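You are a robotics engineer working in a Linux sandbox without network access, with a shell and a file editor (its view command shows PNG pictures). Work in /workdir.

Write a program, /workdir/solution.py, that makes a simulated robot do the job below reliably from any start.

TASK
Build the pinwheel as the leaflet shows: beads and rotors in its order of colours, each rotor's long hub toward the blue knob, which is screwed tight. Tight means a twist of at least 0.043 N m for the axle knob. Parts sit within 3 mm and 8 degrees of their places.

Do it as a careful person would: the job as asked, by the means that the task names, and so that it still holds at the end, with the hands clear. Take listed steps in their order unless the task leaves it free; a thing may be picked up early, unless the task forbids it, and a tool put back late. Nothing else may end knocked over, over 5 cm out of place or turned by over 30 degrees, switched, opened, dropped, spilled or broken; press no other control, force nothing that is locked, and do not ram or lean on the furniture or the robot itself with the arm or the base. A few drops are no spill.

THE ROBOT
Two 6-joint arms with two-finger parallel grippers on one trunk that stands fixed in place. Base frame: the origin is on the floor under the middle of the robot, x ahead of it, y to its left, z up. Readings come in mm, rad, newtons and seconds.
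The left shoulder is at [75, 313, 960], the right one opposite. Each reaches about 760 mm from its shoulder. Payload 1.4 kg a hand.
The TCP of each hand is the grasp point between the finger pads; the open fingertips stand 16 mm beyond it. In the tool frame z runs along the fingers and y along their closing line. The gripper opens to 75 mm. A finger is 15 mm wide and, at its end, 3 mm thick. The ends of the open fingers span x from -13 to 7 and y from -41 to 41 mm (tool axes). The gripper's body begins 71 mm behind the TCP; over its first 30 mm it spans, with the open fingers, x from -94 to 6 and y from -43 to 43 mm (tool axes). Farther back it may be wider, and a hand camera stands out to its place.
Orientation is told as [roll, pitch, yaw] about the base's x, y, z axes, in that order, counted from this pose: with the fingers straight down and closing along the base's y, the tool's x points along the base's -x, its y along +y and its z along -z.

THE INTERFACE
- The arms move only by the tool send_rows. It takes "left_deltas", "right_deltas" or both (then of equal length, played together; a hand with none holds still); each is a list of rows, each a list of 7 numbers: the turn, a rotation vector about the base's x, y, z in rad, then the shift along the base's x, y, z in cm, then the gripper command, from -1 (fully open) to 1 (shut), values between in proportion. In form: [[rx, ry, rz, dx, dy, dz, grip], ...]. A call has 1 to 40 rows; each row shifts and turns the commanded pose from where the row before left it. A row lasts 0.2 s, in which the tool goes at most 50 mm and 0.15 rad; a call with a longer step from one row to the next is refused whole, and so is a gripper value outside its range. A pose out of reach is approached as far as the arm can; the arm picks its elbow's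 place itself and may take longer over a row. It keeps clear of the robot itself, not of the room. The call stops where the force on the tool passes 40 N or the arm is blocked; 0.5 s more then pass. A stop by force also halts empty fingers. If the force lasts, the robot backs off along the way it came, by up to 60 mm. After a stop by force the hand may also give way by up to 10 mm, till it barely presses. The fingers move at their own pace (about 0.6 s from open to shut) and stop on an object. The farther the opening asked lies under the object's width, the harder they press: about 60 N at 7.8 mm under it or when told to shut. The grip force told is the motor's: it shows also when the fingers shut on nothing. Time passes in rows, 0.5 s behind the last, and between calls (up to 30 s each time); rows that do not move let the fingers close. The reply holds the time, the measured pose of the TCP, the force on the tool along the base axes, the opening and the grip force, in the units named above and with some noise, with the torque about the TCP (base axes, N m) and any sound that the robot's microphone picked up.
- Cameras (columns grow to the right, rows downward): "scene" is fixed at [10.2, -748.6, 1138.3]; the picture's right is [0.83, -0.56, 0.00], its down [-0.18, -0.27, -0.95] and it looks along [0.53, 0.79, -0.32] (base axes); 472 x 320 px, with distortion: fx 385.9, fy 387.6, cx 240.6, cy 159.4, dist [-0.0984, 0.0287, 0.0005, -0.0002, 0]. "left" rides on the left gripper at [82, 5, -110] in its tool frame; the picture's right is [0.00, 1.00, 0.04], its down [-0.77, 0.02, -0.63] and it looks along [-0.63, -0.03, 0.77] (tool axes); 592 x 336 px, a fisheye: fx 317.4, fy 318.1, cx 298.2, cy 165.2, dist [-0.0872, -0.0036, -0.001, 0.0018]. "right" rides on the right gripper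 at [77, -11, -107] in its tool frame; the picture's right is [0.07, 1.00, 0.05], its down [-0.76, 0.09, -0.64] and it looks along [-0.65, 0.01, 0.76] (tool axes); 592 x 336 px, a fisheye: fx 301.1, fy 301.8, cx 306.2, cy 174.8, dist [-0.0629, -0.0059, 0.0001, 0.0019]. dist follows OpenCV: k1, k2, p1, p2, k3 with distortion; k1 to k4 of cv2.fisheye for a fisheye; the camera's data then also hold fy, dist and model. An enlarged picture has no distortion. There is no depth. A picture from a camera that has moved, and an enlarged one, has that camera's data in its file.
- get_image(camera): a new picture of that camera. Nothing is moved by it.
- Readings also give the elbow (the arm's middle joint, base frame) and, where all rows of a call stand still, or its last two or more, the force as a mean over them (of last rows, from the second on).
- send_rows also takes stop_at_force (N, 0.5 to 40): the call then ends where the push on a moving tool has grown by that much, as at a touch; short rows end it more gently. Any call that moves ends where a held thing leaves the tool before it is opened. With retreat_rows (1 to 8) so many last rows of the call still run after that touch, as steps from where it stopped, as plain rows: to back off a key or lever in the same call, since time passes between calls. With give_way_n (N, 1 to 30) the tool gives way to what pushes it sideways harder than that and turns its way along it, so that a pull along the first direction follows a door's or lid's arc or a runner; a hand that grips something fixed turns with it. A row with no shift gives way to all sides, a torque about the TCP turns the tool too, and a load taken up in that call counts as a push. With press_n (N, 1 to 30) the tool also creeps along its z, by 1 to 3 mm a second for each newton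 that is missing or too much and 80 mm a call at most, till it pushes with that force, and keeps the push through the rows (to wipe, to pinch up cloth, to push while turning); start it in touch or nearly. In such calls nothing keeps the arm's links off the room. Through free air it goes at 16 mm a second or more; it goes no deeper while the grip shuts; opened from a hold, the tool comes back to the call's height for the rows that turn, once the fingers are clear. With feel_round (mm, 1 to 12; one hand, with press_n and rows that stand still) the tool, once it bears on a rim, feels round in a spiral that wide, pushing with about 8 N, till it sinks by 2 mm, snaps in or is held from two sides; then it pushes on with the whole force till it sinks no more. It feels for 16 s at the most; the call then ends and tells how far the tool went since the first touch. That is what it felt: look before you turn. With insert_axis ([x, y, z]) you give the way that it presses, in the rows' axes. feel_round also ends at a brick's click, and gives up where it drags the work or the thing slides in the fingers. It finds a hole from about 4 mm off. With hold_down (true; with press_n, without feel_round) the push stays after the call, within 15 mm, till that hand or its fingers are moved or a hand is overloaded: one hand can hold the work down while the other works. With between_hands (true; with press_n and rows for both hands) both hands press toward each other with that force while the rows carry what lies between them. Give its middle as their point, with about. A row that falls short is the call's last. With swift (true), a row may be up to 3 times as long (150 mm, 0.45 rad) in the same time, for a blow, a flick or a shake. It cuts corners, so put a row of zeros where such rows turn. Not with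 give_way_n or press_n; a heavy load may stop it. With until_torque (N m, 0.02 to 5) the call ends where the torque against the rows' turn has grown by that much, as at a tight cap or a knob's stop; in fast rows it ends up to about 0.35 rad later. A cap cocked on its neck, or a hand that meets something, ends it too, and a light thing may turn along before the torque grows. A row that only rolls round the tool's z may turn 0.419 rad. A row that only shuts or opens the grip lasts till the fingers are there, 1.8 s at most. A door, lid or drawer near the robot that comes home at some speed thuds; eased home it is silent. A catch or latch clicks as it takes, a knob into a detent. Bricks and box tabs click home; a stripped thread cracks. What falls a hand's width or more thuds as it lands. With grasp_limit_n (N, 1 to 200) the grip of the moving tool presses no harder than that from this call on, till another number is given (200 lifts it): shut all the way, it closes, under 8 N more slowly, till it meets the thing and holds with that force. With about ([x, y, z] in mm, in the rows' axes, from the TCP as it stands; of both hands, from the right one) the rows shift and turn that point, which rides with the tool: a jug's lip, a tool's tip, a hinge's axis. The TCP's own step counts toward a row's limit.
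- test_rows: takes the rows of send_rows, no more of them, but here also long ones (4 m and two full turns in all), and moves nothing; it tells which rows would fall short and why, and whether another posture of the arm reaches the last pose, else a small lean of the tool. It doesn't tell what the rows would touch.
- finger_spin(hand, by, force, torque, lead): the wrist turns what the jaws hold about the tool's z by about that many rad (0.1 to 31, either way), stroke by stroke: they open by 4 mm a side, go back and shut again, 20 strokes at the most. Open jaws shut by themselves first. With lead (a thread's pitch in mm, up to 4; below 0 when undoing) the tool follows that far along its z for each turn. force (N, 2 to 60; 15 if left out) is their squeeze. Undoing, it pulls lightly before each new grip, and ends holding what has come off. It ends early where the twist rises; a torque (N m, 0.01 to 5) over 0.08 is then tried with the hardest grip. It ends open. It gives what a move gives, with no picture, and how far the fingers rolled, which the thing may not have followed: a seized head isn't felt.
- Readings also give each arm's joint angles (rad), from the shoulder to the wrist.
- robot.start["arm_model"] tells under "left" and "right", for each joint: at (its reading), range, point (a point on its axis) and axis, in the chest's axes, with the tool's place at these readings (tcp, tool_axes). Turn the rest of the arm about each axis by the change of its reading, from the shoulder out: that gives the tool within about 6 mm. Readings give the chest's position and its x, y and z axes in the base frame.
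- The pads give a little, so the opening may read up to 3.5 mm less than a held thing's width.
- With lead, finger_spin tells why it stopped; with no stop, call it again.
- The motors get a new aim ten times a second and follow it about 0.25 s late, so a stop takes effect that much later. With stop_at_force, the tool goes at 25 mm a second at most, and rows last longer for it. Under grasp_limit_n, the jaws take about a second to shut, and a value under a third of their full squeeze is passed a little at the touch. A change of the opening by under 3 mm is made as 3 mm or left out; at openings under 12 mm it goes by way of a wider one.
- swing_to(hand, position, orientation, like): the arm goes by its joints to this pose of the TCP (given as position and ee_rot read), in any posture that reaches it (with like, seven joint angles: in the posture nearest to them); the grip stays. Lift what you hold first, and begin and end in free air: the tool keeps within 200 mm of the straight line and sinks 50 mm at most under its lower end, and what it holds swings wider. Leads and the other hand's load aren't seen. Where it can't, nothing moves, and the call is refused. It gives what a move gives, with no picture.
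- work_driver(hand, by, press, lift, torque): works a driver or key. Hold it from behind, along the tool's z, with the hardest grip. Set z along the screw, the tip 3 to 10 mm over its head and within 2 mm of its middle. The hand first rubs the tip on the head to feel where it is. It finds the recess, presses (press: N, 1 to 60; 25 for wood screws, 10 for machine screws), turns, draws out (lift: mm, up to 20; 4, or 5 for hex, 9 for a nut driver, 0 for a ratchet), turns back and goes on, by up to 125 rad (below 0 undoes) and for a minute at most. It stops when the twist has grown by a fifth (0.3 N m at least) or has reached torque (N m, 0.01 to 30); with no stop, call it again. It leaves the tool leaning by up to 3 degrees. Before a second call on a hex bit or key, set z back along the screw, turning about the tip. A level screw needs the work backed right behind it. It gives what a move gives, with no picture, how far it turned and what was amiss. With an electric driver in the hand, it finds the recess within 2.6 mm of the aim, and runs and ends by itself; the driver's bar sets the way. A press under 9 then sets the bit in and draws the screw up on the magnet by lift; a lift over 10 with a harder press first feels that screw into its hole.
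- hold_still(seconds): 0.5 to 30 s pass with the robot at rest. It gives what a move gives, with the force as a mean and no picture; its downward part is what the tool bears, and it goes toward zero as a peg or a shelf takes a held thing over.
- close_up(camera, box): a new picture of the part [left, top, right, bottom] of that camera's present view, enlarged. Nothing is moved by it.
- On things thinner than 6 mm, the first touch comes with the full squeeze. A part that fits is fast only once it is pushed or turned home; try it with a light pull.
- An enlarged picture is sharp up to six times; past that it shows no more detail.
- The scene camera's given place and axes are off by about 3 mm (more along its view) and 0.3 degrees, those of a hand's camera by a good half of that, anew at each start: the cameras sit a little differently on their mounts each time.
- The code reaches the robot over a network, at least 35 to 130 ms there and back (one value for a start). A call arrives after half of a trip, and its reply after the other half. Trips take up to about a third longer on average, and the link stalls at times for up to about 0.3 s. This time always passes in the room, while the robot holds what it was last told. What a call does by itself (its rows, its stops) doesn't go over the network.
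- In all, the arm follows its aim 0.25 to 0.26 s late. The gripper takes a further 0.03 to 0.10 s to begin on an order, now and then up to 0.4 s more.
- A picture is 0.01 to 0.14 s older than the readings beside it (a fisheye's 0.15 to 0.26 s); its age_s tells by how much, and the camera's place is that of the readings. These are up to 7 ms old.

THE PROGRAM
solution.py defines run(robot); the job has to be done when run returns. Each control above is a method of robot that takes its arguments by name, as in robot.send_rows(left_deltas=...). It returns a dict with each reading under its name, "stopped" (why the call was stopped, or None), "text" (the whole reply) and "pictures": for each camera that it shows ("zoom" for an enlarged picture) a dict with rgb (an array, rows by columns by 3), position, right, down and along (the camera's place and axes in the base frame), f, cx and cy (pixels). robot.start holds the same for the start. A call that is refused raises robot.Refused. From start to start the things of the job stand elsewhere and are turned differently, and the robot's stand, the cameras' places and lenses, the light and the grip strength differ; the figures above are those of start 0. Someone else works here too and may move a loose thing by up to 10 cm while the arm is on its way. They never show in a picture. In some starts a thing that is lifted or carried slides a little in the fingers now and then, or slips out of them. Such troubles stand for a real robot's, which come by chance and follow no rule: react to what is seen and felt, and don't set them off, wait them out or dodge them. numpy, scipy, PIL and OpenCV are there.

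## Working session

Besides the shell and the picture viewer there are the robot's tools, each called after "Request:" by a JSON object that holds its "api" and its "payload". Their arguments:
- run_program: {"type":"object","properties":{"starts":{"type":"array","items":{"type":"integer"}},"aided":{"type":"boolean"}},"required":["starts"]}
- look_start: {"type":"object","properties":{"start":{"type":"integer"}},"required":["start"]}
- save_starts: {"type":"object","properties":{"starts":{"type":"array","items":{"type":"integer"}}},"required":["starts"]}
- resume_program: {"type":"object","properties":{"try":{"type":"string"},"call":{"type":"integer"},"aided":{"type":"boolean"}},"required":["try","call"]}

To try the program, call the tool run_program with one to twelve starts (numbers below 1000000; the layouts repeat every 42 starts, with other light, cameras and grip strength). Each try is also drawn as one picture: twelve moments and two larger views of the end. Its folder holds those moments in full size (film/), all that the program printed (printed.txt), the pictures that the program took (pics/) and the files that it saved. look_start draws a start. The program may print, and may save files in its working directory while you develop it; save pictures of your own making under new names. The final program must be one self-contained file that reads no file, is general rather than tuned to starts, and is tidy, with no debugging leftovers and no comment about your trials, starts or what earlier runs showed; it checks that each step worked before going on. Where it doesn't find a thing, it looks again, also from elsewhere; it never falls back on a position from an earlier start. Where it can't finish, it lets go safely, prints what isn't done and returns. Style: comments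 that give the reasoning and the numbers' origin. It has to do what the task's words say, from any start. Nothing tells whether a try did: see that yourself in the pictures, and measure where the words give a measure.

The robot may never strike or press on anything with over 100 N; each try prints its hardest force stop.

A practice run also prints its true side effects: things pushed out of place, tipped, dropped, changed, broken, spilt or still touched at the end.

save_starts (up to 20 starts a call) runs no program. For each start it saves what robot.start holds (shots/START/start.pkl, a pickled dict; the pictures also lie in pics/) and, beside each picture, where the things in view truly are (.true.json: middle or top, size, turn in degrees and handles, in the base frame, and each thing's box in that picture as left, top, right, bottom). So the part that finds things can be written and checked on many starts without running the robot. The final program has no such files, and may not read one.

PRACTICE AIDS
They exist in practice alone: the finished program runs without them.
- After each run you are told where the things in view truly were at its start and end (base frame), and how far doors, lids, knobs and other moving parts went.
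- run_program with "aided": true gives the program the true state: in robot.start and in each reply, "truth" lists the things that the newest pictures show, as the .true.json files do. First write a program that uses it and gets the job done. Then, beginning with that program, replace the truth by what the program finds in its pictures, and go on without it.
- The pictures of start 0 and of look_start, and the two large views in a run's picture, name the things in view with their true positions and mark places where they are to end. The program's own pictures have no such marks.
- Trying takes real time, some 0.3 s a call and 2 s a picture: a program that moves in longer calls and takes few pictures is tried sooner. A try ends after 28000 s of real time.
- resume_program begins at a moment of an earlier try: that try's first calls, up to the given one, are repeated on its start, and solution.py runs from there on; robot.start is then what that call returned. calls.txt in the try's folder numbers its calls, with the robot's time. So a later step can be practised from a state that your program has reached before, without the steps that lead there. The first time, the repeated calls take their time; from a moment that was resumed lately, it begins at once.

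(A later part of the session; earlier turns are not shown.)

View /tmp/m.jpg

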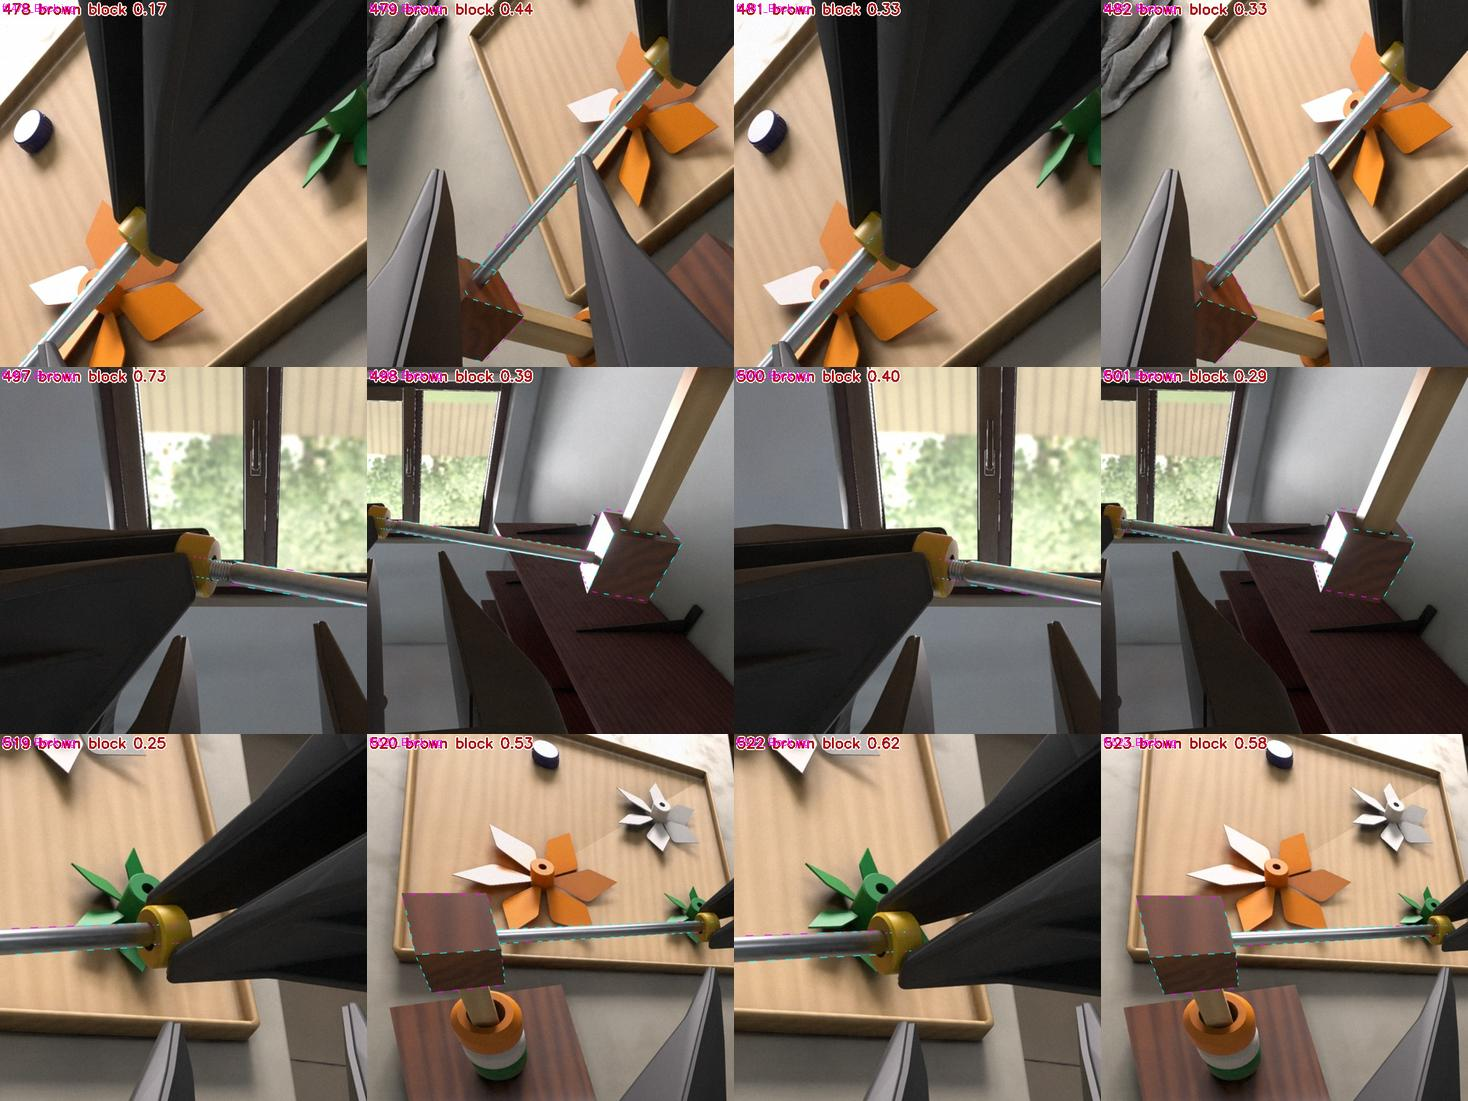

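```bash
cd /workdir && wc -l src/*.py && cat src/i_join.py
```

```text
   174 src/a_geom.py
   114 src/b_view.py
   127 src/c_fit.py
   402 src/d_things.py
   272 src/e_arm.py
   180 src/f_room.py
   158 src/g_calibrate.py
   148 src/h_handle.py
   330 src/i_join.py
   145 src/j_survey.py
   121 src/k_build.py
  2171 total


# ---------------------------------------------------------------- joining two parts
# The arm alone gets a part to within 2 to 5 mm of its place. So the other hand's camera looks
# at the part and its host from two sides, and the part's grasp is corrected by what it sees.

def sightlines(room, eye, face, sights, without):
    """Joints, ways and distances from which the camera sees a face. sights are the least and the
    greatest sine of its angle over the face."""
    n = 6000
    ways = turned(face.R, direction(RANDOM.uniform(-np.pi, np.pi, n), np.arcsin(RANDOM.uniform(*sights, n))))
    far = 150 + 320 * RANDOM.uniform(size=n) ** 2
    q, i = room.viewpoints(eye, face(np.vstack([corners((-6, -6, 0.5), (6, 6, 10)), -4 * Z])), ways, far, without)
    return q, ways[i], far[i]


def from_two_sides(room, eye, face, sights, focus, without, shoot, read):
    """Takes the camera round a face, until read makes sense of what shoot got at two places well
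    apart. The newest pictures come first."""
    q, ways, far = sightlines(room, eye, face, sights, without)
    clear = room.gauge(eye)(q) > 25
    q, ways, far = q[clear], ways[clear], far[clear]
    # Best are near views that take in all of the focus, with the table as a plain background,
    # but not from so high that its top glares.
    seen = eye.lens.inside(eye.lens.project(focus, eye.tool(q) @ eye.mount)).mean(1)
    cost = far / 200 - 2 * seen - np.minimum(ways[:, 2], 0.3) + 3 * np.maximum(ways[:, 2] - 0.7, 0)
    visits = []
    for _ in range(min(5, len(q))):
        partners = [way for way, _ in visits] or ways
        order = np.argsort(cost + 1 / (norm(np.cross(ways[:, None], partners)).max(1) + 0.01) + 0.3 * norm(q - eye.q))
        went = room.go_to_first(eye, q[order])
        way = ways[order[went or 0]]
        cost += 2 * (angle_between(ways, way) < 0.25)
        if went is not None:
            views = shoot()
            for other_way, other_views in visits:
                result = norm(np.cross(way, other_way)) > 0.4 and read(views + other_views)
                if result:
                    return result
            visits.append((way, views))


class Joint:
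    """A held thing on its way onto or into a host. Depths count from the host's mouth."""

    def __init__(self, room, arm, host, spin):
        self.room, self.arm, self.eye = room, arm, room.other(arm)
        self.thing, self.host, self.spin = arm.held, host, spin
        self.sway = np.multiply(host.standing_spread, [2, 1, 0.3, 1, 1, 1])     # the host's spread when it is touched
        self.squint = np.zeros(3)   # how far the watching camera is off, where it stands now

    goal = property(lambda self: self.host.mouth() @ self.spin)
    depth = property(lambda self: -self.goal.inv()(self.thing.pose.p)[2])

    def tool(self, depth):
        return self.goal.shifted(-np.multiply.outer(depth, self.goal.z)) @ self.arm.grasp.inv()

    def pictures(self):
        """Close-ups of the mouth and of the whole host."""
        frames = self.goal(drum(18, -35, 35)), self.host.focus()
        return [self.room.picture(self.eye, frame, [self.thing, self.host]) for frame in frames]

    def read(self, views, host_spread, wobble):
        """The fits of host and thing, or None if either is in doubt."""
        host = self.host.fit([view.amended(self.thing) for view in views], host_spread, wobble)
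        close = [view.amended(self.host, -shift) for view, shift in zip(views, host.shifts)][::2]
        thing = self.thing.fit(close, self.thing.held_spread, wobble / 3)
        if len(close) > 1 and min(thing.shares) < 0.8:  # it may have slid or swivelled between the pads
            slid = self.thing.fit(close, (5, 2, 5, 0.02, 0.12, 0.02), wobble / 3, self.arm.grasp.inv() @ Pose(p=8 * Z))
            thing = slid if slid.score > 1.1 * thing.score else thing
        if host.share > 0.55 and min(thing.shares) > 0.55:
            return host, thing

    def study(self, host_spread):
        face = self.goal.shifted(-max(self.depth + 5, 0) * self.goal.z)
        fits = from_two_sides(self.room, self.eye, face, self.thing.sights, self.host.focus(), [self.thing, self.host],
                              self.pictures, lambda views: self.read(views, host_spread, 0.6))
        self.squint = fits[0].shifts[0] if fits else np.zeros(3)
        return fits

    def measure(self):
        """A large correction moves the wrist, with errors of its own, and so calls for another look."""
        for _ in range(3):
            fits = self.study(self.host.standing_spread)
            if not fits:
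                raise Trouble(f"the {self.thing} isn't seen at the {self.host}")
            step = self.thing.pose.step_to(fits[1].pose)
            self.room.move_built(self.host, fits[0].pose)
            self.thing.pose = fits[1].pose
            self.arm.grasp = self.arm.pose.inv() @ self.thing.pose
            if self.arm.leeway(self.arm.joints(self.tool(np.array([-10, 15])))).min() < 0:
                raise Trouble(f"the {self.thing} has turned too far in the fingers")
            if norm(step[:3]) < 7 and norm(step[3:]) < 4 * DEG:
                return
            self.stand_off()

    def glance(self):
        """Where the thing is against the mouth, which it may be pushing aside. One view mostly does."""
        views = [view.amended(None, -self.squint) for view in self.pictures()]
        fits = self.read(views, self.sway, 0) or self.study(self.sway)
        if fits:
            return (self.host.mouth(fits[0].pose) @ self.spin).inv()(fits[1].pose.p)

    def mouth_now(self):
        views = [view.amended(self.thing, -self.squint) for view in self.pictures()]
        return self.host.mouth(self.host.fit(views, self.sway).pose)

    def is_on(self, depth):
        """A part that rides on the rim is off the middle, and only seems a little deep. One that is
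        well on may be hidden, but then the arm's readings tell its place well enough."""
        at = self.glance() if depth < 5 else self.mouth_now().inv()(self.thing.pose.p)
        return at is not None and norm(at[:2]) < 5 and -at[2] > max(depth, 0.3 + 0.5 * norm(at[:2]))

    def stand_off(self):
        self.arm.slide(self.tool(-9), free=False)
        self.arm.settle(self.tool(-9), self.arm.grasp.p, 2.5)

    def run_up(self, bite):
        """Each move ends about 0.7 mm off at random. Steps that all go the same way share the same
        friction, so their misses can be averaged. On the level axle, a touch tips the pinwheel up
        and folds the wrist down; a part that comes a little high is helped on by that."""
        arm, point, axis = self.arm, self.arm.grasp.p, self.goal.z
        marks = self.goal.p - np.outer([-15, -10, -7, -4.5, -2, bite], axis) + 0.8 * (Z - axis[2] * axis)
        arm.settle(self.tool(-7), point, 5)
        arm.nudge(point, marks[0])
        arm.nudge(point, marks[1])
        for here, there, share in zip(marks[1:], marks[2:], (0.5, 0.4, 0.3, 0.25)):
            step = there - here + share * (here - self.thing.pose.p)
            arm.creep(point, np.linspace(0, step, int(norm(step) / 1.5) + 2)[1:])

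    def stir(self, point, radii):
        """Takes a point of the tool round the axis, in circles that pass through these radii."""
        turns = np.arange(1, 8 * len(radii) + 9) / 8
        circles = direction(2 * np.pi * turns) * np.interp(turns, range(len(radii) + 2), [0, *radii, 0])[:, None]
        self.arm.creep(point, turned(self.goal.R, circles))

    def coax(self, depth):
        """Whether the thing is that deep, if need be after stirring it off a rim or shoulder. The
        host goes along for the first 3 mm or so."""
        if self.is_on(depth):
            return True
        self.stir(self.arm.grasp.p, (2.7, 4.1, 5.5))
        return self.is_on(depth)

    def enter(self, least, go_on):
        """Just in, which does no harm if it misses; then go_on takes it so deep that there is no doubt."""
        for _ in range(10):
            self.measure()
            self.run_up(3.5)
            if self.coax(least) and go_on():
                return
            self.stand_off()
        raise Trouble(f"the {self.thing} doesn't go onto the {self.host}")

    def inspect(self, depth, within):
        """Makes sure that the thing, now free of the fingers, sits that deep."""
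        room, thing = self.room, self.thing
        thing.pose = self.goal.shifted(-depth * self.goal.z)
        top = thing.pose @ Pose(p=thing.height * thing.scale * Z)

        def read(views):
            fit = thing.plugged().fit(views, (2.5, 2.5, within, *thing.held_spread[3:]), 0.6)
            return thing.is_seen(fit, views) and fit

        for eye in self.arm, self.eye:
            room.make_way(eye)
            fit = from_two_sides(room, eye, top, (0.25, 0.85), thing.focus(), [thing, self.host],
                                 lambda: [room.picture(eye, thing.focus(), [thing], 20)], read)
            if fit:
                thing.pose = fit.pose
                return self.depth > depth - within
        raise Lost(f"the {thing} isn't seen on the {self.host}")

    def complete(self, depth):
        """Tells whether the thing got that deep."""
        try:
            self.room.go(self.arm, self.arm.joints(self.tool(-25)))
            self.stand_off()
            self.put_on(depth)
        except Trouble:
            at = self.goal.inv()(self.thing.pose.p)
            if norm(at[:2]) > 10 or at[2] > 0:  # otherwise it is on its host, and safest left there
                raise
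        return self.leave(depth)


class Threading(Joint):
    """A loose part. It is slid on as far as the hand can go; its weight or the next part does the rest."""

    def reach(self, depth):
        """How much of that depth the arm can follow, with room to open the fingers."""
        depths = np.linspace(self.depth, depth, 40)
        q = self.arm.joints(self.tool(depths))
        clearance = self.room.gauge(self.arm, [self.thing], self.thing.width + 2 * MARGIN)
        return depths[np.cumprod((clearance(q) > 0) & (self.arm.leeway(q) > 0.03))[1:].sum()]

    def put_on(self, depth):
        def go_on():
            self.arm.slide(self.tool(15), 0.1, False)
            return self.coax(11.5)

        self.enter(1.2, go_on)
        self.room.make_way(self.arm)
        self.arm.slide(self.tool(self.reach(depth - 1)), 0.2, False)

    def leave(self, depth):
        left_at = depth if self.goal.z[2] > 0.9 else self.depth
        let_go(self.arm, self.thing, (20 + self.depth) * self.goal.z)
        on = self.inspect(left_at, 5)
        self.host.bare = max(self.depth / Thing.scale - self.thing.height, 13)
        self.thing.pose = self.goal.shifted(-depth * self.goal.z)
        return on


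class Seating(Joint):
    """A close-fitting square part. From 8 mm on it stands by itself, and mostly drops home when let go."""

    def push(self, depth, most):
        """Pushes a newton harder whenever the thing hardly moves, until it stands still at that
        depth. A square part wedges when the hand is a hair to one side; wiggling frees it."""
        arm, force, stalls = self.arm, 2, 0
        while stalls < 3 and force <= most:
            was = self.depth
            if arm.lean(self.tool(min(was + 1, depth)), arm.grasp.p, -force * self.goal.z):
                break
            if self.depth < min(was + 1.5, depth - 2) and force > 3:
                self.stir(8 * Z, (2.5, 2.5))
            if self.depth < was + 1.5:
                force, stalls = force + 1, stalls + (self.depth > depth - 2)
        arm.lean(self.tool(min(self.depth, depth)), arm.grasp.p, 0 * Z)

    def put_on(self, depth):
        def go_on():
            self.room.make_way(self.arm)
            self.push(depth, 8)
            return self.depth > 8

        self.enter(0.6, go_on)

    def leave(self, depth):
        arm, thing = self.arm, self.thing
        for most in 8, 12, 16, None:
            let_go(arm, thing, -35 * arm.pose.z)
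            home = self.inspect(depth, 2.5)
            if home or not most:
                return home
            self.room.make_way(arm)
            seize(self.room, arm, thing, arm.grasp.inv(), -35 * (thing.pose @ arm.grasp.inv()).z)
            self.push(depth, most)


class Screwing(Joint):
    """The knob on the axle's thread. Angles count clockwise from the spin that it came in."""
    PITCH = 1.0
    # The twist asked for is 0.043 N m. With this grip the pads slip at about 0.2 N m, which is
    # half of what would tip the pinwheel over.
    TWIST, SQUEEZE = 0.07, 10
    FRICTION = 0.08     # the most that the twist reads while the knob turns freely
    tight = False

    twist = property(lambda self: self.arm.moment @ self.goal.z)
    angle = property(lambda self: -heading((self.goal.inv() @ self.thing.pose).x))

    def joints(self, angles, depth):
        return self.arm.joints(self.goal.shifted(-depth * self.goal.z) @ Pose(rot(Z, -angles)) @ self.arm.grasp.inv())

    def arc(self):
        """How far the hand can turn to either side."""
        clearance = self.room.gauge(self.arm, [self.thing], self.thing.width + 2 * MARGIN + 3)
        ends = []
        for angles in np.outer([-1, 1], np.arange(0, 120, 5) * DEG):
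            q = np.array([self.joints(angles, depth) for depth in (-5, 3)])
            ends.append(angles[np.cumprod(((self.arm.leeway(q) > 0.06) & (clearance(q) > 0)).all(0)[1:]).sum()])
        return ends

    def turn(self, start, end, depth, pace, free=False, **options):
        return self.arm.follow(self.joints(np.linspace(start, end, 12), depth), pace, free, **options)

    def drawn_along(self, before):
        """How far the last spacer and hub have come toward the knob since that picture."""
        after, axis = self.pictures()[0], self.goal.z
        plane = np.array([axis, unit(np.cross(axis, self.goal.p - after.pose.p))])
        patch = self.goal.p + np.mgrid[-28:-7, -9:10].reshape(2, -1).T @ plane
        shifts = np.mgrid[-8:14:0.5, -6:6.5:0.5].reshape(2, -1).T
        moved = patch + (shifts @ plane)[:, None]
        change = colour_axes(after.sample(after.project(moved))) - colour_axes(before.sample(before.project(patch)))
        return shifts[norm(change[..., 1:]).mean(1).argmin(), 0]

    def engage(self):
        """Sets the knob on with a turn, and tries it with a light pull, which has to draw the axle
        along by some 6 mm. Gives the angle that it is left at."""
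        for _ in range(12):
            self.measure()
            before = self.pictures()[0]
            self.run_up(3)
            end = min(self.arc()[1], 60 * DEG)
            self.turn(0, end, 3, 0.4)
            self.turn(end, end, -5, 0.4)
            if self.drawn_along(before) > 3:
                self.turn(end, end, 3, 0.4)
                return end
            self.turn(end, end, -12, 0.4)
            self.turn(end, 0, -12, 0.6)
            self.stand_off()
        raise Trouble("the knob doesn't catch the thread")

    def put_on(self, seat):
        """Stroke by stroke. Where the twist rises, a little more shows whether the knob is tight:
        the pads then slip, and the twist stays."""
        arm, knob, more = self.arm, self.thing, 12 * DEG
        angle, depth = self.engage(), 3.0
        self.room.make_way(arm)
        start, end = self.arc()
        for _ in range(int(12 * 2 * np.pi / max(end - start - more, more))):
            arm.grip(knob.width + 2 * MARGIN + 3)
            arm.grasp = Pose(arm.grasp.R, (-3, 0, 5) - 7 * arm.grasp.z)     # in the middle of the pads
            self.turn(angle, start, depth, 1.0, True)
            arm.grip(0, grasp_limit_n=self.SQUEEZE)
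            stopped = self.turn(start, end - more, depth, 0.9, until_torque=self.TWIST)
            angle = np.clip(self.angle, start, end)
            if stopped or self.twist > self.TWIST:
                self.turn(angle, angle + more, depth, 0.3)
                angle, self.tight = angle + more, self.twist > 0.043 + self.FRICTION
            depth = min(depth + self.PITCH * (angle - start) / (2 * np.pi), seat)
            if self.tight:
                break

    def leave(self, seat):
        let_go(self.arm, self.thing, 25 * self.goal.z)
        return self.inspect(seat, 5) and self.tight    # the strokes drag the pinwheel by up to 3 mm
```

```bash
cd /workdir && cat src/d_things.py
```

```text
# ---------------------------------------------------------------- the things
# Sizes are measured from close-ups, for a kit of scale 1; the kit's real scale comes out of the
# calibration. Each part's origin is the middle of the face that goes on first, with z
# pointing into the part, so every part is fitted by a move along its own -z.

# How a colour differs from its likely surroundings, in the terms of colour_axes.
CUES = {"green": (0, -1, 0.2), "orange": (0, 1, 0.5), "white": (1, -0.6, -0.6), "yellow": (0, 0, 1),
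        "blue": (0, -0.3, -1), "brown": (-1, 1, 0), None: (0, 0, 0)}
# The last two of those axes for each plastic at its palest. Glare makes orange as good as yellow.
TINTS = {"green": (-0.35, 0.4), "orange": (0.2, 0.5), "yellow": (0.2, 0.5), "white": (0, 0.08), "blue": (0, -0.4)}

# How far the tool may lean in a grip at the table: one way the fingers' heels come down to it,
# the other way the camera.
LEANS = np.array([-32, -26, -20, -14, -7, 0, 10, 20, 28, 35, 41, 46, 49]) * DEG


def lathe(pose, profile, eye, cue=ANY, n=20):
    """The edges of a convex turned body. profile lists (radius, height) from the rim of the
    bore in the bottom round to that in the top; a radius of 0 means no bore."""
    e = pose.inv()(eye)
    r, z = np.transpose(profile)
    out, up = unit(np.c_[np.diff(z), -np.diff(r)]).T
    turn = (np.arange(n)[:, None] + ALONG) * 2 * np.pi / n
    spokes = direction(turn)
    facing = out[:, None] * (spokes[:, 2] @ e - r[:-1, None]) + (up * (e[2] - z[:-1]))[:, None] > 0
    edges = []
    for i in np.flatnonzero(r):
        ring = pose(spokes * r[i] + z[i] * Z)
        if i in (0, len(r) - 1):
            edges.append((ring, facing[-1], DARKER) if i else (ring, facing[0], -DARKER))
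        else:
            edges.append((ring, 1 * facing[i] + facing[i - 1], np.outer(1.0 * facing[i] - facing[i - 1], cue)))
    for i in np.flatnonzero(np.diff(z) > 2):
        graze = (r[i] - up[i] * (e[2] - z[i]) / out[i]) / (np.hypot(e[0], e[1]) + 1e-9)
        for side in (1, -1):
            spoke = direction(heading(e) + side * np.arccos(np.clip(graze, -1, 1)))
            edges.append(line(pose(spoke * r[i] + z[i] * Z), pose(spoke * r[i + 1] + z[i + 1] * Z),
                              int(2.2 * np.sqrt(z[i + 1] - z[i])), abs(graze) < 1, side * np.array(cue)))
    return edges


def cuboid(pose, half, height, rounding, eye, cue=ANY, across=5, up=5):
    """The edges of an upright square prism, half as wide as given."""
    h, low, high = half - rounding, rounding, height - rounding
    edges = []
    for k in range(4):
        side = pose @ Pose(rot(Z, k * np.pi / 2))
        e = side.inv()(eye)
        for a, b, n, next_face in (((h, h, high), (h, -h, high), across, Z), ((h, -h, low), (h, h, low), across, -Z),
                                   ((h, h, low), (h, h, high), up, Y)):
            facing, beyond = (e - a) @ X > 0, (e - a) @ next_face > 0
            way = 1.0 * facing - beyond
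            out = rounding * unit(way * np.cross(np.subtract(b, a), e - a) if way else X + next_face)
            edges.append(line(side(a + out), side(b + out), n, 1 * facing + beyond, way * np.array(cue)))
    return edges


def ring(radius, height, n=24, turn=0.0):
    return direction(turn + np.arange(n) * 2 * np.pi / n) * radius + height * Z


def border(half_x, half_y, height, off, nx, ny):
    """Points just inside a rectangle's sides, and their partners just outside."""
    x, y = (np.linspace(off - half, half - off, n) for half, n in ((half_x, nx), (half_y, ny)))
    on = np.vstack([np.outer(x, X) + half_y * Y, np.outer(y, Y) + half_x * X])
    out = np.repeat([Y, X], [nx, ny], 0) * off
    return [np.vstack([p, -p]) + height * Z for p in (on - out, on + out)]


class Thing:
    scale = 1.0     # of the whole kit
    sides = 36      # as good as round
    squeeze = 30    # N
    stroke = 0.0    # how far the hand must be able to turn it in its place
    colour = None
    turns, spans = (0.0,), (None,)  # the turns about the upright and the sizes in which it is looked for
    raised = 3.0    # how far over the table it is looked for: parts lie on it or in a tray
    swell = 0.0     # by what share blur and shine may change its width in a picture
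    roughness = 1.2     # by how many pixels its edges may miss the outline in a close-up
    # How far it may be off its believed pose, in its own axes: where it lies, and in the fingers.
    lying_spread, held_spread = (2.5, 2.5, 0.7, 0.005, 0.005, 0), (3, 3, 3, 0.03, 0.03, 0)
    sights = -0.1, 0.6  # from where its fitting is best watched: sines of the angle over the host's mouth

    def __init__(self, pose, colour=None):
        self.pose = pose
        self.colour = colour or self.colour
        self.cue = np.array(CUES[self.colour], float)

    def __str__(self):
        return f"{self.colour or 'wooden'} {type(self).__name__.lower()}"

    width = property(lambda self: 2 * self.radius * self.scale)

    def spins(self):
        """The turns about its z after which it fits its place as before."""
        return Pose(rot(Z, np.arange(self.sides) * 2 * np.pi / self.sides))

    def alike(self, pose):
        """The poses that mean the same as this one where it lies."""
        return pose @ self.spins()

    def resting(self):
        """Its pose when it lies ready on the origin."""
        return Pose()

    def lies(self):
        """The poses in which it may be found there, the likeliest first."""
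        return [self.resting()]

    def plugged(self):
        """The same part as it looks on its host."""
        return self

    def points(self, pose=None):
        return (pose or self.pose)(np.vstack(self.bodies()) * self.scale)

    def focus(self):
        """What a close-up of it has to take in."""
        return self.pose(self.bodies()[0] * self.scale)

    def solids(self, pose=None):
        return [hull((pose or self.pose)(body * self.scale)) for body in self.bodies()]

    def fit(self, views, spread, wobble=0.0, pivot=Pose()):
        """The fit of its outline, from its believed pose; the spread is about the pivot, in its own
        frame. Each view may be off sideways by wobble. The new pose, and how far the outline lies
        off it in each view, are kept in the fit."""
        def pose(x):
            return self.pose @ pivot.nudged(x) @ pivot.inv()

        def shift(x, view):
            return view.pose.R[:, :2] @ x[7 + 2 * views.index(view):][:2]

        def outline(x, view):
            return self.edges(pose(x).shifted(shift(x, view)) @ Pose(np.diag(1 + x[6] * (X + Y))), view.pose.p)

        fit = Fit(outline, [*spread, self.swell] + [wobble] * 2 * len(views), views, self.roughness)
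        fit.pose, fit.shifts = pose(fit.x), [shift(fit.x, view) for view in views]
        return fit

    def is_seen(self, fit, views):
        """The thing itself gives shares of 0.6 to 1, and anything else hardly 0.5."""
        return fit.share > 0.55 and min(fit.shares) > 0.45

    def grips(self):
        """Poses of the tool in its frame, and what speaks against each. The fingers come from its
        top, leaning about their closing line, and end grip_height over its bottom."""
        x = 5 * np.sin(LEANS)
        height = self.grip_height + (6 - abs(x)) * abs(np.sin(LEANS))
        grips = Pose(rot(Y, np.pi - LEANS), np.outer(height, Z)) @ Pose(p=-np.outer(x, X) - 16 * Z)
        return grips, LEANS ** 2


class Turned(Thing):
    swell = 0.012

    def __init_subclass__(cls):
        cls.radius, cls.height = np.max(cls.profile, 0)

    def edges(self, pose, eye):
        """A white side in the shade may be darker than what is behind it."""
        return lathe(pose, np.array(self.profile) * self.scale, eye, ANY if self.colour == "white" else self.cue)

    def plugged(self):
        """Its bore is filled, and other colours are behind it."""
        part = copy.copy(self)
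        part.profile, part.cue = ((0, 0), *self.profile[1:-1], (0, self.height)), ANY
        return part

    def is_seen(self, fit, views):
        """Parts of one shape differ in their colour only. Top or side may glare, but not both."""
        tints = []
        for view in views:
            facing = heading(fit.pose.inv()(view.pose.p)) + np.linspace(-0.9, 0.9, 24)
            for spots in ring(0.75 * self.radius, self.height), direction(facing) * self.radius + 0.7 * self.height * Z:
                tints.append(np.median(colour_axes(view.sample(view.project(fit.pose(spots * self.scale)))), 0)[1:])
        tint = max(tints, key=norm)
        return super().is_seen(fit, views) and min(TINTS.values(), key=lambda t: norm(t - tint)) == TINTS[self.colour]

    def bodies(self):
        return [drum(self.radius, 0, self.height)]

    def marks(self):
        return [(ring(0.7 * self.radius, 0.75 * self.height), ring(self.radius + 5, 0.75 * self.height), self.cue)]


class Bead(Turned):
    profile = (8.78, 0), (12.55, 0), (16.4, 6.15), (16.4, 22.8), (12.55, 28.95), (8.78, 28.95)
    grip_height = 7.0


class Spacer(Turned):
    colour = "yellow"
    profile = (3.28, 0), (6.9, 0), (7.7, 0.8), (7.7, 8.05), (6.9, 8.85), (3.28, 8.85)
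    grip_height, sights = 1.2, (-0.6, -0.05)

    def marks(self):
        """Yellower, but not redder as orange is."""
        return [(inner, outer, (0, -0.7, 1)) for inner, outer, _ in super().marks()]


class Knob(Turned):
    colour, stroke, roughness = "blue", 90 * DEG, 3     # it is ribbed
    profile = (2.5, 0), (11.6, 0), (12.9, 1.5), (12.55, 12.4), (11.55, 13.4), (0, 13.4)
    grip_height, sights = 2.5, (-0.42, -0.02)


class Rotor(Turned):
    profile = (3.28, 0), (8.9, 0), (9.65, 0.75), (9.65, 24.4), (8.9, 25.15), (3.28, 25.15)
    grip_height = 13.5      # just over the blades' roots
    sights = -0.75, -0.33   # from the side, the blades hide the hub's end
    span, spans = 67.0, (38.0, 52.5, 67.0)      # radius over the blades; the largest until it is measured
    turns = np.arange(0, 60, 5) * DEG
    lying_spread = 2.5, 2.5, 1, 0.04, 0.04, 0   # a blade may lie on a rim

    def edges(self, pose, eye):
        """The near end of the hub. Blades of the same colour lie behind it and hide the rest."""
        k = self.scale
        if dot(eye - pose.p, pose.z) > 0:
            pose = pose @ Pose(rot(X, np.pi), self.height * k * Z)
        return lathe(pose, np.array(self.profile) * k, eye)[:3 if self.profile[0][0] else 2]

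    def bodies(self):
        return [drum(self.radius, 0, self.height), drum(self.span, 0, 13)]

    def marks(self):
        """Each of the six blades against the gap at its side and the ground beyond its tip."""
        inner = [ring(r * self.span * self.scale, 7, 6) for r in (0.5, 0.8, 0.88)]
        outer = [ring(r * self.span * self.scale, 7, 6, turn * DEG) for r, turn in ((0.8, 30), (1.15, 0), (1.08, 0))]
        return [(np.vstack(inner), np.vstack(outer), self.cue)]


class Stick(Thing):
    sides, squeeze = 4, 60
    radius, height, swell = 5.75, 183.25, 0.02
    # Its rounded edges show its roll only to 3 degrees; the pads and the hole set it better than that.
    lying_spread, held_spread = (2, 2, 2.5, 0.015, 0.02, 0), (3, 3, 3, 0.03, 0.03, 0)
    standing_spread, sights = (1, 1, 0.7, 0.012, 0.012, 0), (0.25, 0.8)
    turns = np.arange(0, 180, 2.5) * DEG

    def marks(self):
        return [(*border(self.height * self.scale / 2, self.radius, 16, 3.5, 14, 4), (1, -1, 0))]

    def alike(self, pose):
        """With its x side up, and either end as its bottom."""
        pose = (pose @ self.spins())[(pose @ self.spins()).x[:, 2].argmax()]
        return pose @ Pose(rot(X, [0, np.pi]), [0 * Z, self.height * self.scale * Z])

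    def resting(self):
        return Pose(rot(Y, -np.pi / 2), np.array([self.height / 2, 0, self.radius]) * self.scale)

    def mouth(self, pose=None):
        return (pose or self.pose) @ Pose(p=self.height * self.scale * Z)

    def edges(self, pose, eye):
        return cuboid(pose, self.radius * self.scale, self.height * self.scale, 0.7, eye, across=3, up=30)

    def bodies(self):
        return [corners((-self.radius, -self.radius, 0), (self.radius, self.radius, self.height))]

    def grips(self):
        """Across its x side, with the camera toward either end; the fingers stop short of its far side."""
        lean, end, height = (a.ravel() for a in np.meshgrid(LEANS, (0, np.pi), (55, 85, 115, 150)))
        across = Pose(rot(Y, np.pi / 2) @ rot(Z, end), np.outer(height, Z) + np.outer(6 * abs(np.sin(lean)) - 5.3, X))
        return across @ Pose(rot(Y, np.pi - lean)) @ Pose(p=-16 * Z), lean ** 2 + abs(height - 85) / 100


class Block(Thing):
    """The axle block; its axle runs along x."""
    sides, squeeze, colour = 1, 60, "brown"
    radius, height = 12.57, 28.95
    axle_height, axle_end, grip_height = 18.6, 115.5, 7.0
    lying_spread, held_spread = (2.5, 2.5, 0.7, 0.005, 0.015, 0.02), (3, 3, 3, 0.03, 0.03, 0.02)
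    standing_spread = 2.5, 2, 0.7, 0.01, 0.015, 0.015
    bare = shaft = 102.9    # how much of the axle no part covers yet, and its whole length
    thread = (0, -9), (2.35, -9), (2.35, -1.2), (1.3, 0), (0, 0)
    turns = np.arange(0, 360, 3) * DEG

    def marks(self):
        """Even where its top glares, the cube is more purple than the tray's wood, and the steel is bluer."""
        axle = np.repeat(np.outer(np.linspace(20, 110, 10), X), 2, 0) + 20 * Z
        return [(ring(7, 24), ring(22, 24), (-0.3, 1, -1)), (axle, axle + np.outer([7, -7] * 10, Y), (0, -0.5, -1))]

    def resting(self):
        """Off its fork it tips over the cube's edge until the axle's end is down."""
        edge = Pose(p=self.radius * self.scale * X)
        return edge @ Pose(rot(Y, 8.7 * DEG)) @ edge.inv()

    def lies(self):
        return [Pose(), self.resting()]

    def focus(self):
        return self.points()

    def mouth(self, pose=None):
        return (pose or self.pose) @ Pose(rot(Y, np.pi / 2), np.array([self.axle_end, 0, self.axle_height]) * self.scale)

    def edges(self, pose, eye):
        """The polished shaft mirrors what is behind it."""
        k, tip = self.scale, self.mouth(pose)
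        shaft = np.array([(0, -self.bare), (2.85, -self.bare), (2.85, -10.5), (0, -10.5)])
        return (cuboid(pose, self.radius * k, self.height * k, 0.3, eye, self.cue) + lathe(tip, np.array(self.thread) * k, eye, n=10)[2:]
                + [(pieces, FAINT * seen, cue) for pieces, seen, cue in lathe(tip, shaft * k, eye)[2:]])

    def bodies(self):
        return [corners((-self.radius, -self.radius, 0), (self.radius, self.radius, self.height)),
                corners((0, -2.9, self.axle_height - 2.9), (self.axle_end, 2.9, self.axle_height + 2.9))]

    def grips(self):
        """By the two sides that run along the axle."""
        grips, costs = super().grips()
        twice = np.tile(np.arange(len(costs)), 2)
        return Pose(rot(Z, np.repeat([0, np.pi], len(costs)))) @ grips[twice], costs[twice]


class Foot(Thing):
    """Its origin is the mouth of its hole."""
    sides, colour = 4, "brown"
    radius, height, wood, hole = 53.0, 30.85, 24.7, 6.55
    standing_spread = 2, 2, 0.3, 0.002, 0.002, 0.02
    turns = np.arange(0, 90, 10) * DEG

    def resting(self):
        return Pose(p=self.height * self.scale * Z)

    def marks(self):
        """Redder and darker, but not yellower, than what is round it."""
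        return [(*border(self.radius, self.radius, 20, 20, 6, 6), (-0.2, 1, -0.5))]

    def mouth(self, pose=None):
        return pose or self.pose

    def edges(self, pose, eye):
        w, h, a = np.array([self.radius, self.wood, self.hole]) * self.scale
        edges = []
        for k in range(4):
            side = pose @ Pose(rot(Z, k * np.pi / 2))
            e = side.inv()(eye)
            edges += [line(side([w, -w, 0]), side([w, w, 0]), 12, True, ANY if e[0] > w else (-0.3, 1, 0)),
                      line(side([w, w, -h]), side([w, w, 0]), 3, e[0] > w or e[1] > w),
                      line(side([w, -w, -h]), side([w, w, -h]), 4, e[0] > w + 30, (0, 1, 0)),
                      line(side([a, -a, 0]), side([a, a, 0]), 2, e[0] > 0, DARKER)]
        return edges

    def bodies(self):
        return [corners((-self.radius, -self.radius, -self.height), (self.radius, self.radius, 0))]


class Tray(Thing):
    """Its origin is on the table. It isn't part of the kit, and has its own size."""
    scale, raised, swell = 1.0, 0.0, 0.03
    height, floor, wall = 15.0, 5.0, 6.5
    span, spans = 140.0, range(116, 170, 8)     # half its width
    lying_spread, turns = (4, 4, 1, 0, 0, 0.025), np.arange(-45, 45, 3) * DEG

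    def marks(self):
        return [(*border(self.span, self.span, self.height, 10, 10, 10), (0, 0.5, 1))]

    def edges(self, pose, eye):
        """Fits settle 1.5 mm inside the rim's outer face."""
        return cuboid(pose, self.span - 1.5, self.height, 0.5, eye, (0, 0.5, 1), across=20, up=1)

    def holds(self, points):
        return np.abs(self.pose.inv()(points)[..., :2]).max(-1) < self.span

    def bodies(self):
        rim = corners((self.span - self.wall, -self.span, 0), (self.span, self.span, self.height))
        return [rim @ rot(Z, k * np.pi / 2) for k in range(4)]


class StickTray(Tray):
    def bodies(self):
        """It also has a fork for the axle and two rests for the stick."""
        rests = (-0.15, -0.2, 10, 20), (0.48, -0.7, 15, 12), (-0.46, -0.7, 15, 12)
        return super().bodies() + [corners((-4, -half, 0), (4, half, top)) + self.span * (x * X + y * Y) for x, y, half, top in rests]


class Leaflet(Thing):
    """Its origin is on the table, under the middle of its lower edge. It leans back along x."""
    scale, raised, colour = 1.0, 0.0, "white"
    lying_spread, turns = (5, 5, 1.5, 0.003, 0.005, 0.04), np.arange(-40, 41, 2) * DEG
    sheet = Pose(rot(Z, -np.pi / 2) @ rot(X, 60 * DEG), 5 * Z)  # x to the reader's right, y up the page
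    beads = (50, 211), (50, 227), (50, 243)     # in step 3, from the bottom up
    rotors = (-11, 174), (90, 174), (191, 174)  # the parts lists of steps 6, 7 and 8

    def on_sheet(self, places, pose=Pose()):
        return (pose @ self.sheet)(np.c_[places, np.zeros(len(places))])

    def marks(self):
        """Drawings of the foot and the knob, against the blank paper beside them."""
        spots = {21: ((40, 20), (64, 85)), 38: ((-60, -80), (-60, -90)), 70: ((138, 117), (164, 186)), 85: ((-11, -45), (-11, 12)),
                 107: ((-58, -80), (-38, -15), (43, 20), (63, 85))}
        return [(*(self.on_sheet([(x, y) for x in xs]) for xs in zip(*pairs)), DARKER) for y, pairs in spots.items()]

    def edges(self, pose, eye):
        ends = self.on_sheet([(-210.4, 0), (210.4, 0), (210.4, 300.4), (-210.4, 300.4)], pose)
        return [line(a, b, 30) for a, b in zip(ends, np.roll(ends, -1, 0))]

    def bodies(self):
        return [np.vstack([corners((0, -211, 0), (194, 211, 5)), corners((148, -211, 265), (155, 211, 266))])]
```

```bash
cd /workdir && cat src/c_fit.py
```

```text
# ---------------------------------------------------------------- fitting outlines to pictures
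#
# An outline is a list of edges. An edge is (pieces, seen, cue): pieces are short runs of five
# points each, seen tells how many of each piece's two faces look at the camera (2: a crease,
# which may be too faint to find), and cue is the way that the colour is expected to change from
# the outside to the inside (ANY: any way). Edges run anticlockwise round their inside.

ALONG = np.linspace(0.1, 0.9, 5)
FAINT = 2
ANY, DARKER = np.zeros(3), np.array([-1.0, 0, 0])


def line(a, b, n, seen=True, cue=ANY):
    t = ((np.arange(n)[:, None] + ALONG) / n)[..., None]
    return np.asarray(a) * (1 - t) + np.asarray(b) * t, np.broadcast_to(seen, n), cue


class Probe:
    """What one view shows across each piece of an outline, and how the pieces move in it
    when the parameters change (in units of their spread)."""

    def __init__(self, view, outline, x, spread, most):
        def pixels(at):
            edges = outline(at, view)
            return view.project(np.concatenate([e[0] for e in edges])), edges

        u, edges = pixels(x)
        cue = np.concatenate([np.broadcast_to(e[2], (len(e[0]), 3)) for e in edges])
        run = u[:, -1] - u[:, 0]
        seen = np.concatenate([e[1] for e in edges])
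        keep = (seen > 0) & view.inside(u, 3).all(1) & (np.hypot(*run.T) > 0.5)
        keep &= ~view.hidden(np.concatenate([e[0][:, 2] for e in edges]))
        u, cue, self.plain = u[keep], cue[keep], seen[keep] == 1
        self.u, self.normal = u, unit(run[keep]) @ np.array([[0.0, -1.0], [1.0, 0.0]])
        self.slope = np.zeros((len(u), len(x)))
        for i in np.flatnonzero(spread):
            moved = pixels(x + 0.01 * spread * np.eye(len(x))[i])[0][keep]
            self.slope[:, i] = ((moved - u)[:, 2] * self.normal).sum(1) / 0.01
        self.reach = most
        self.strength = np.zeros((len(u), 2 * most + 1))
        self.sharp = self.strength
        if not len(u):
            return
        across = np.arange(-most, most + 1)[:, None]
        rgb = view.sample(u[:, :, None] + across * self.normal[:, None, None]).mean(1)
        change = ndimage.gaussian_filter1d(colour_axes(rgb), 1.0, axis=1, order=1) * [1, 1.5, 1.5]
        size = np.linalg.norm(change, axis=2)
        agree = np.einsum("nwc,nc->nw", change, cue) / (size * np.linalg.norm(cue, axis=1)[:, None] + 1e-9)
        size = size * np.where(cue.any(1)[:, None], np.clip(4 * agree, 0, 1), 1)
        # Saturating, so that one glaring edge of something else can't outvote many faint true ones.
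        self.strength = size / (size + 0.04)
        self.sharp = np.linalg.norm(ndimage.gaussian_filter1d(rgb, 1.0, axis=1, order=1), axis=2)

    def nearest(self, width):
        """For each piece: how far off the best edge near it is (pixels), and its strength."""
        s, n = self.sharp, np.arange(len(self.u))
        offset = np.arange(1 - self.reach, self.reach)
        peak = (s[:, 1:-1] >= s[:, :-2]) & (s[:, 1:-1] > s[:, 2:])
        merit = peak * self.strength[:, 1:-1] * np.exp(-0.5 * (offset / width) ** 2)
        k = merit.argmax(1)
        a, b, c = s[n, k], s[n, k + 1], s[n, k + 2]
        fine = np.clip(0.5 * (c - a) / np.maximum(2 * b - a - c, 1e-6), -0.5, 0.5)
        return offset[k] + fine, (peak * self.strength[:, 1:-1])[n, k]


def search(probes, offset):
    """The change of parameters that lays most pieces on edges: random trials, narrowed round
    the best ones while the edges' blur is taken back."""
    strength = np.concatenate([p.strength for p in probes])
    slope = np.concatenate([p.slope for p in probes])
    reach, rows = probes[0].reach, np.arange(len(slope))
    random = np.random.default_rng(0)
    # Directions of the parameters, ranked by how many pixels they move the outline.
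    _, gain, ways = np.linalg.svd(np.vstack([slope / np.sqrt(len(slope)), 1e-6 * np.eye(slope.shape[1])]),
                                  full_matrices=False)
    best = np.zeros((1, slope.shape[1]))
    blur = max(gain[0] / 4, 1.0)
    step = np.ones(len(gain))
    for blur in np.r_[np.geomspace(blur, 1.0, 6), 1.0]:
        shape = -np.abs(np.arange(-int(2 * blur), int(2 * blur) + 1)) / (4 * blur)
        soft = ndimage.grey_dilation(strength, structure=shape[None], mode="constant")
        trials = best[random.integers(len(best), size=2500)] + (random.normal(size=(2500, len(gain))) * step) @ ways
        trials = np.vstack([best, trials])
        at = np.clip(np.rint(trials @ slope.T).astype(int) + reach, 0, 2 * reach)
        score = soft[rows, at].mean(1) - 0.004 * ((trials + offset) ** 2).sum(1)
        best = trials[np.argsort(-score)[:40]]
        step = np.minimum(0.5, 0.6 * blur / gain)
    return best[0]


class Fit:
    """Fits outline(x, view) to the views, from x = 0 with the given spread per parameter.
    Gives x, and the share of the plain pieces that lie within so many pixels of an edge."""

    def __init__(self, outline, spread, views, within):
        spread, d = np.asarray(spread, float), np.zeros(len(spread))

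        def probe(most):
            return [Probe(v, outline, d * spread, spread, most) for v in views]

        self.x, self.share, self.shares, self.score = d, 0.0, [0.0] * len(views), 0.0
        self.probes = probe(2)
        slope = np.concatenate([p.slope for p in self.probes])
        self.count = len(slope)
        if self.count < 6:
            return
        most = int(np.clip(3 * norm(slope).max(), 8, 200))
        for _ in range(2):
            d = d + search(probe(most), d)
        for width in (2.5, 1.5, 1.2):
            self.probes = probe(8)
            slope = np.concatenate([p.slope for p in self.probes])
            off, strength = (np.concatenate(a) for a in zip(*[p.nearest(width) for p in self.probes]))
            step = np.zeros(len(d))
            for scale in (2 * width, width, 0.6 * width, 0.5 * width):
                weight = 8 * strength / (1 + ((off - slope @ step) / scale) ** 2) ** 2
                normal = slope.T @ (slope * weight[:, None]) + np.eye(len(d))
                step = np.linalg.solve(normal, slope.T @ (weight * off) - d)
            d = d + step
        on_edge = (np.abs(off - slope @ step) < within) & (strength > 0.2)
        self.x = d * spread
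        self.on_edge = np.split(on_edge, np.cumsum([len(p.u) for p in self.probes])[:-1])
        self.shares = [hit[p.plain].sum() / max(p.plain.sum(), 6) for hit, p in zip(self.on_edge, self.probes)]
        plain = np.concatenate([p.plain for p in self.probes])
        self.share, self.score = on_edge[plain].sum() / max(plain.sum(), 6), (on_edge * strength).sum() / max(len(on_edge), 1)
```

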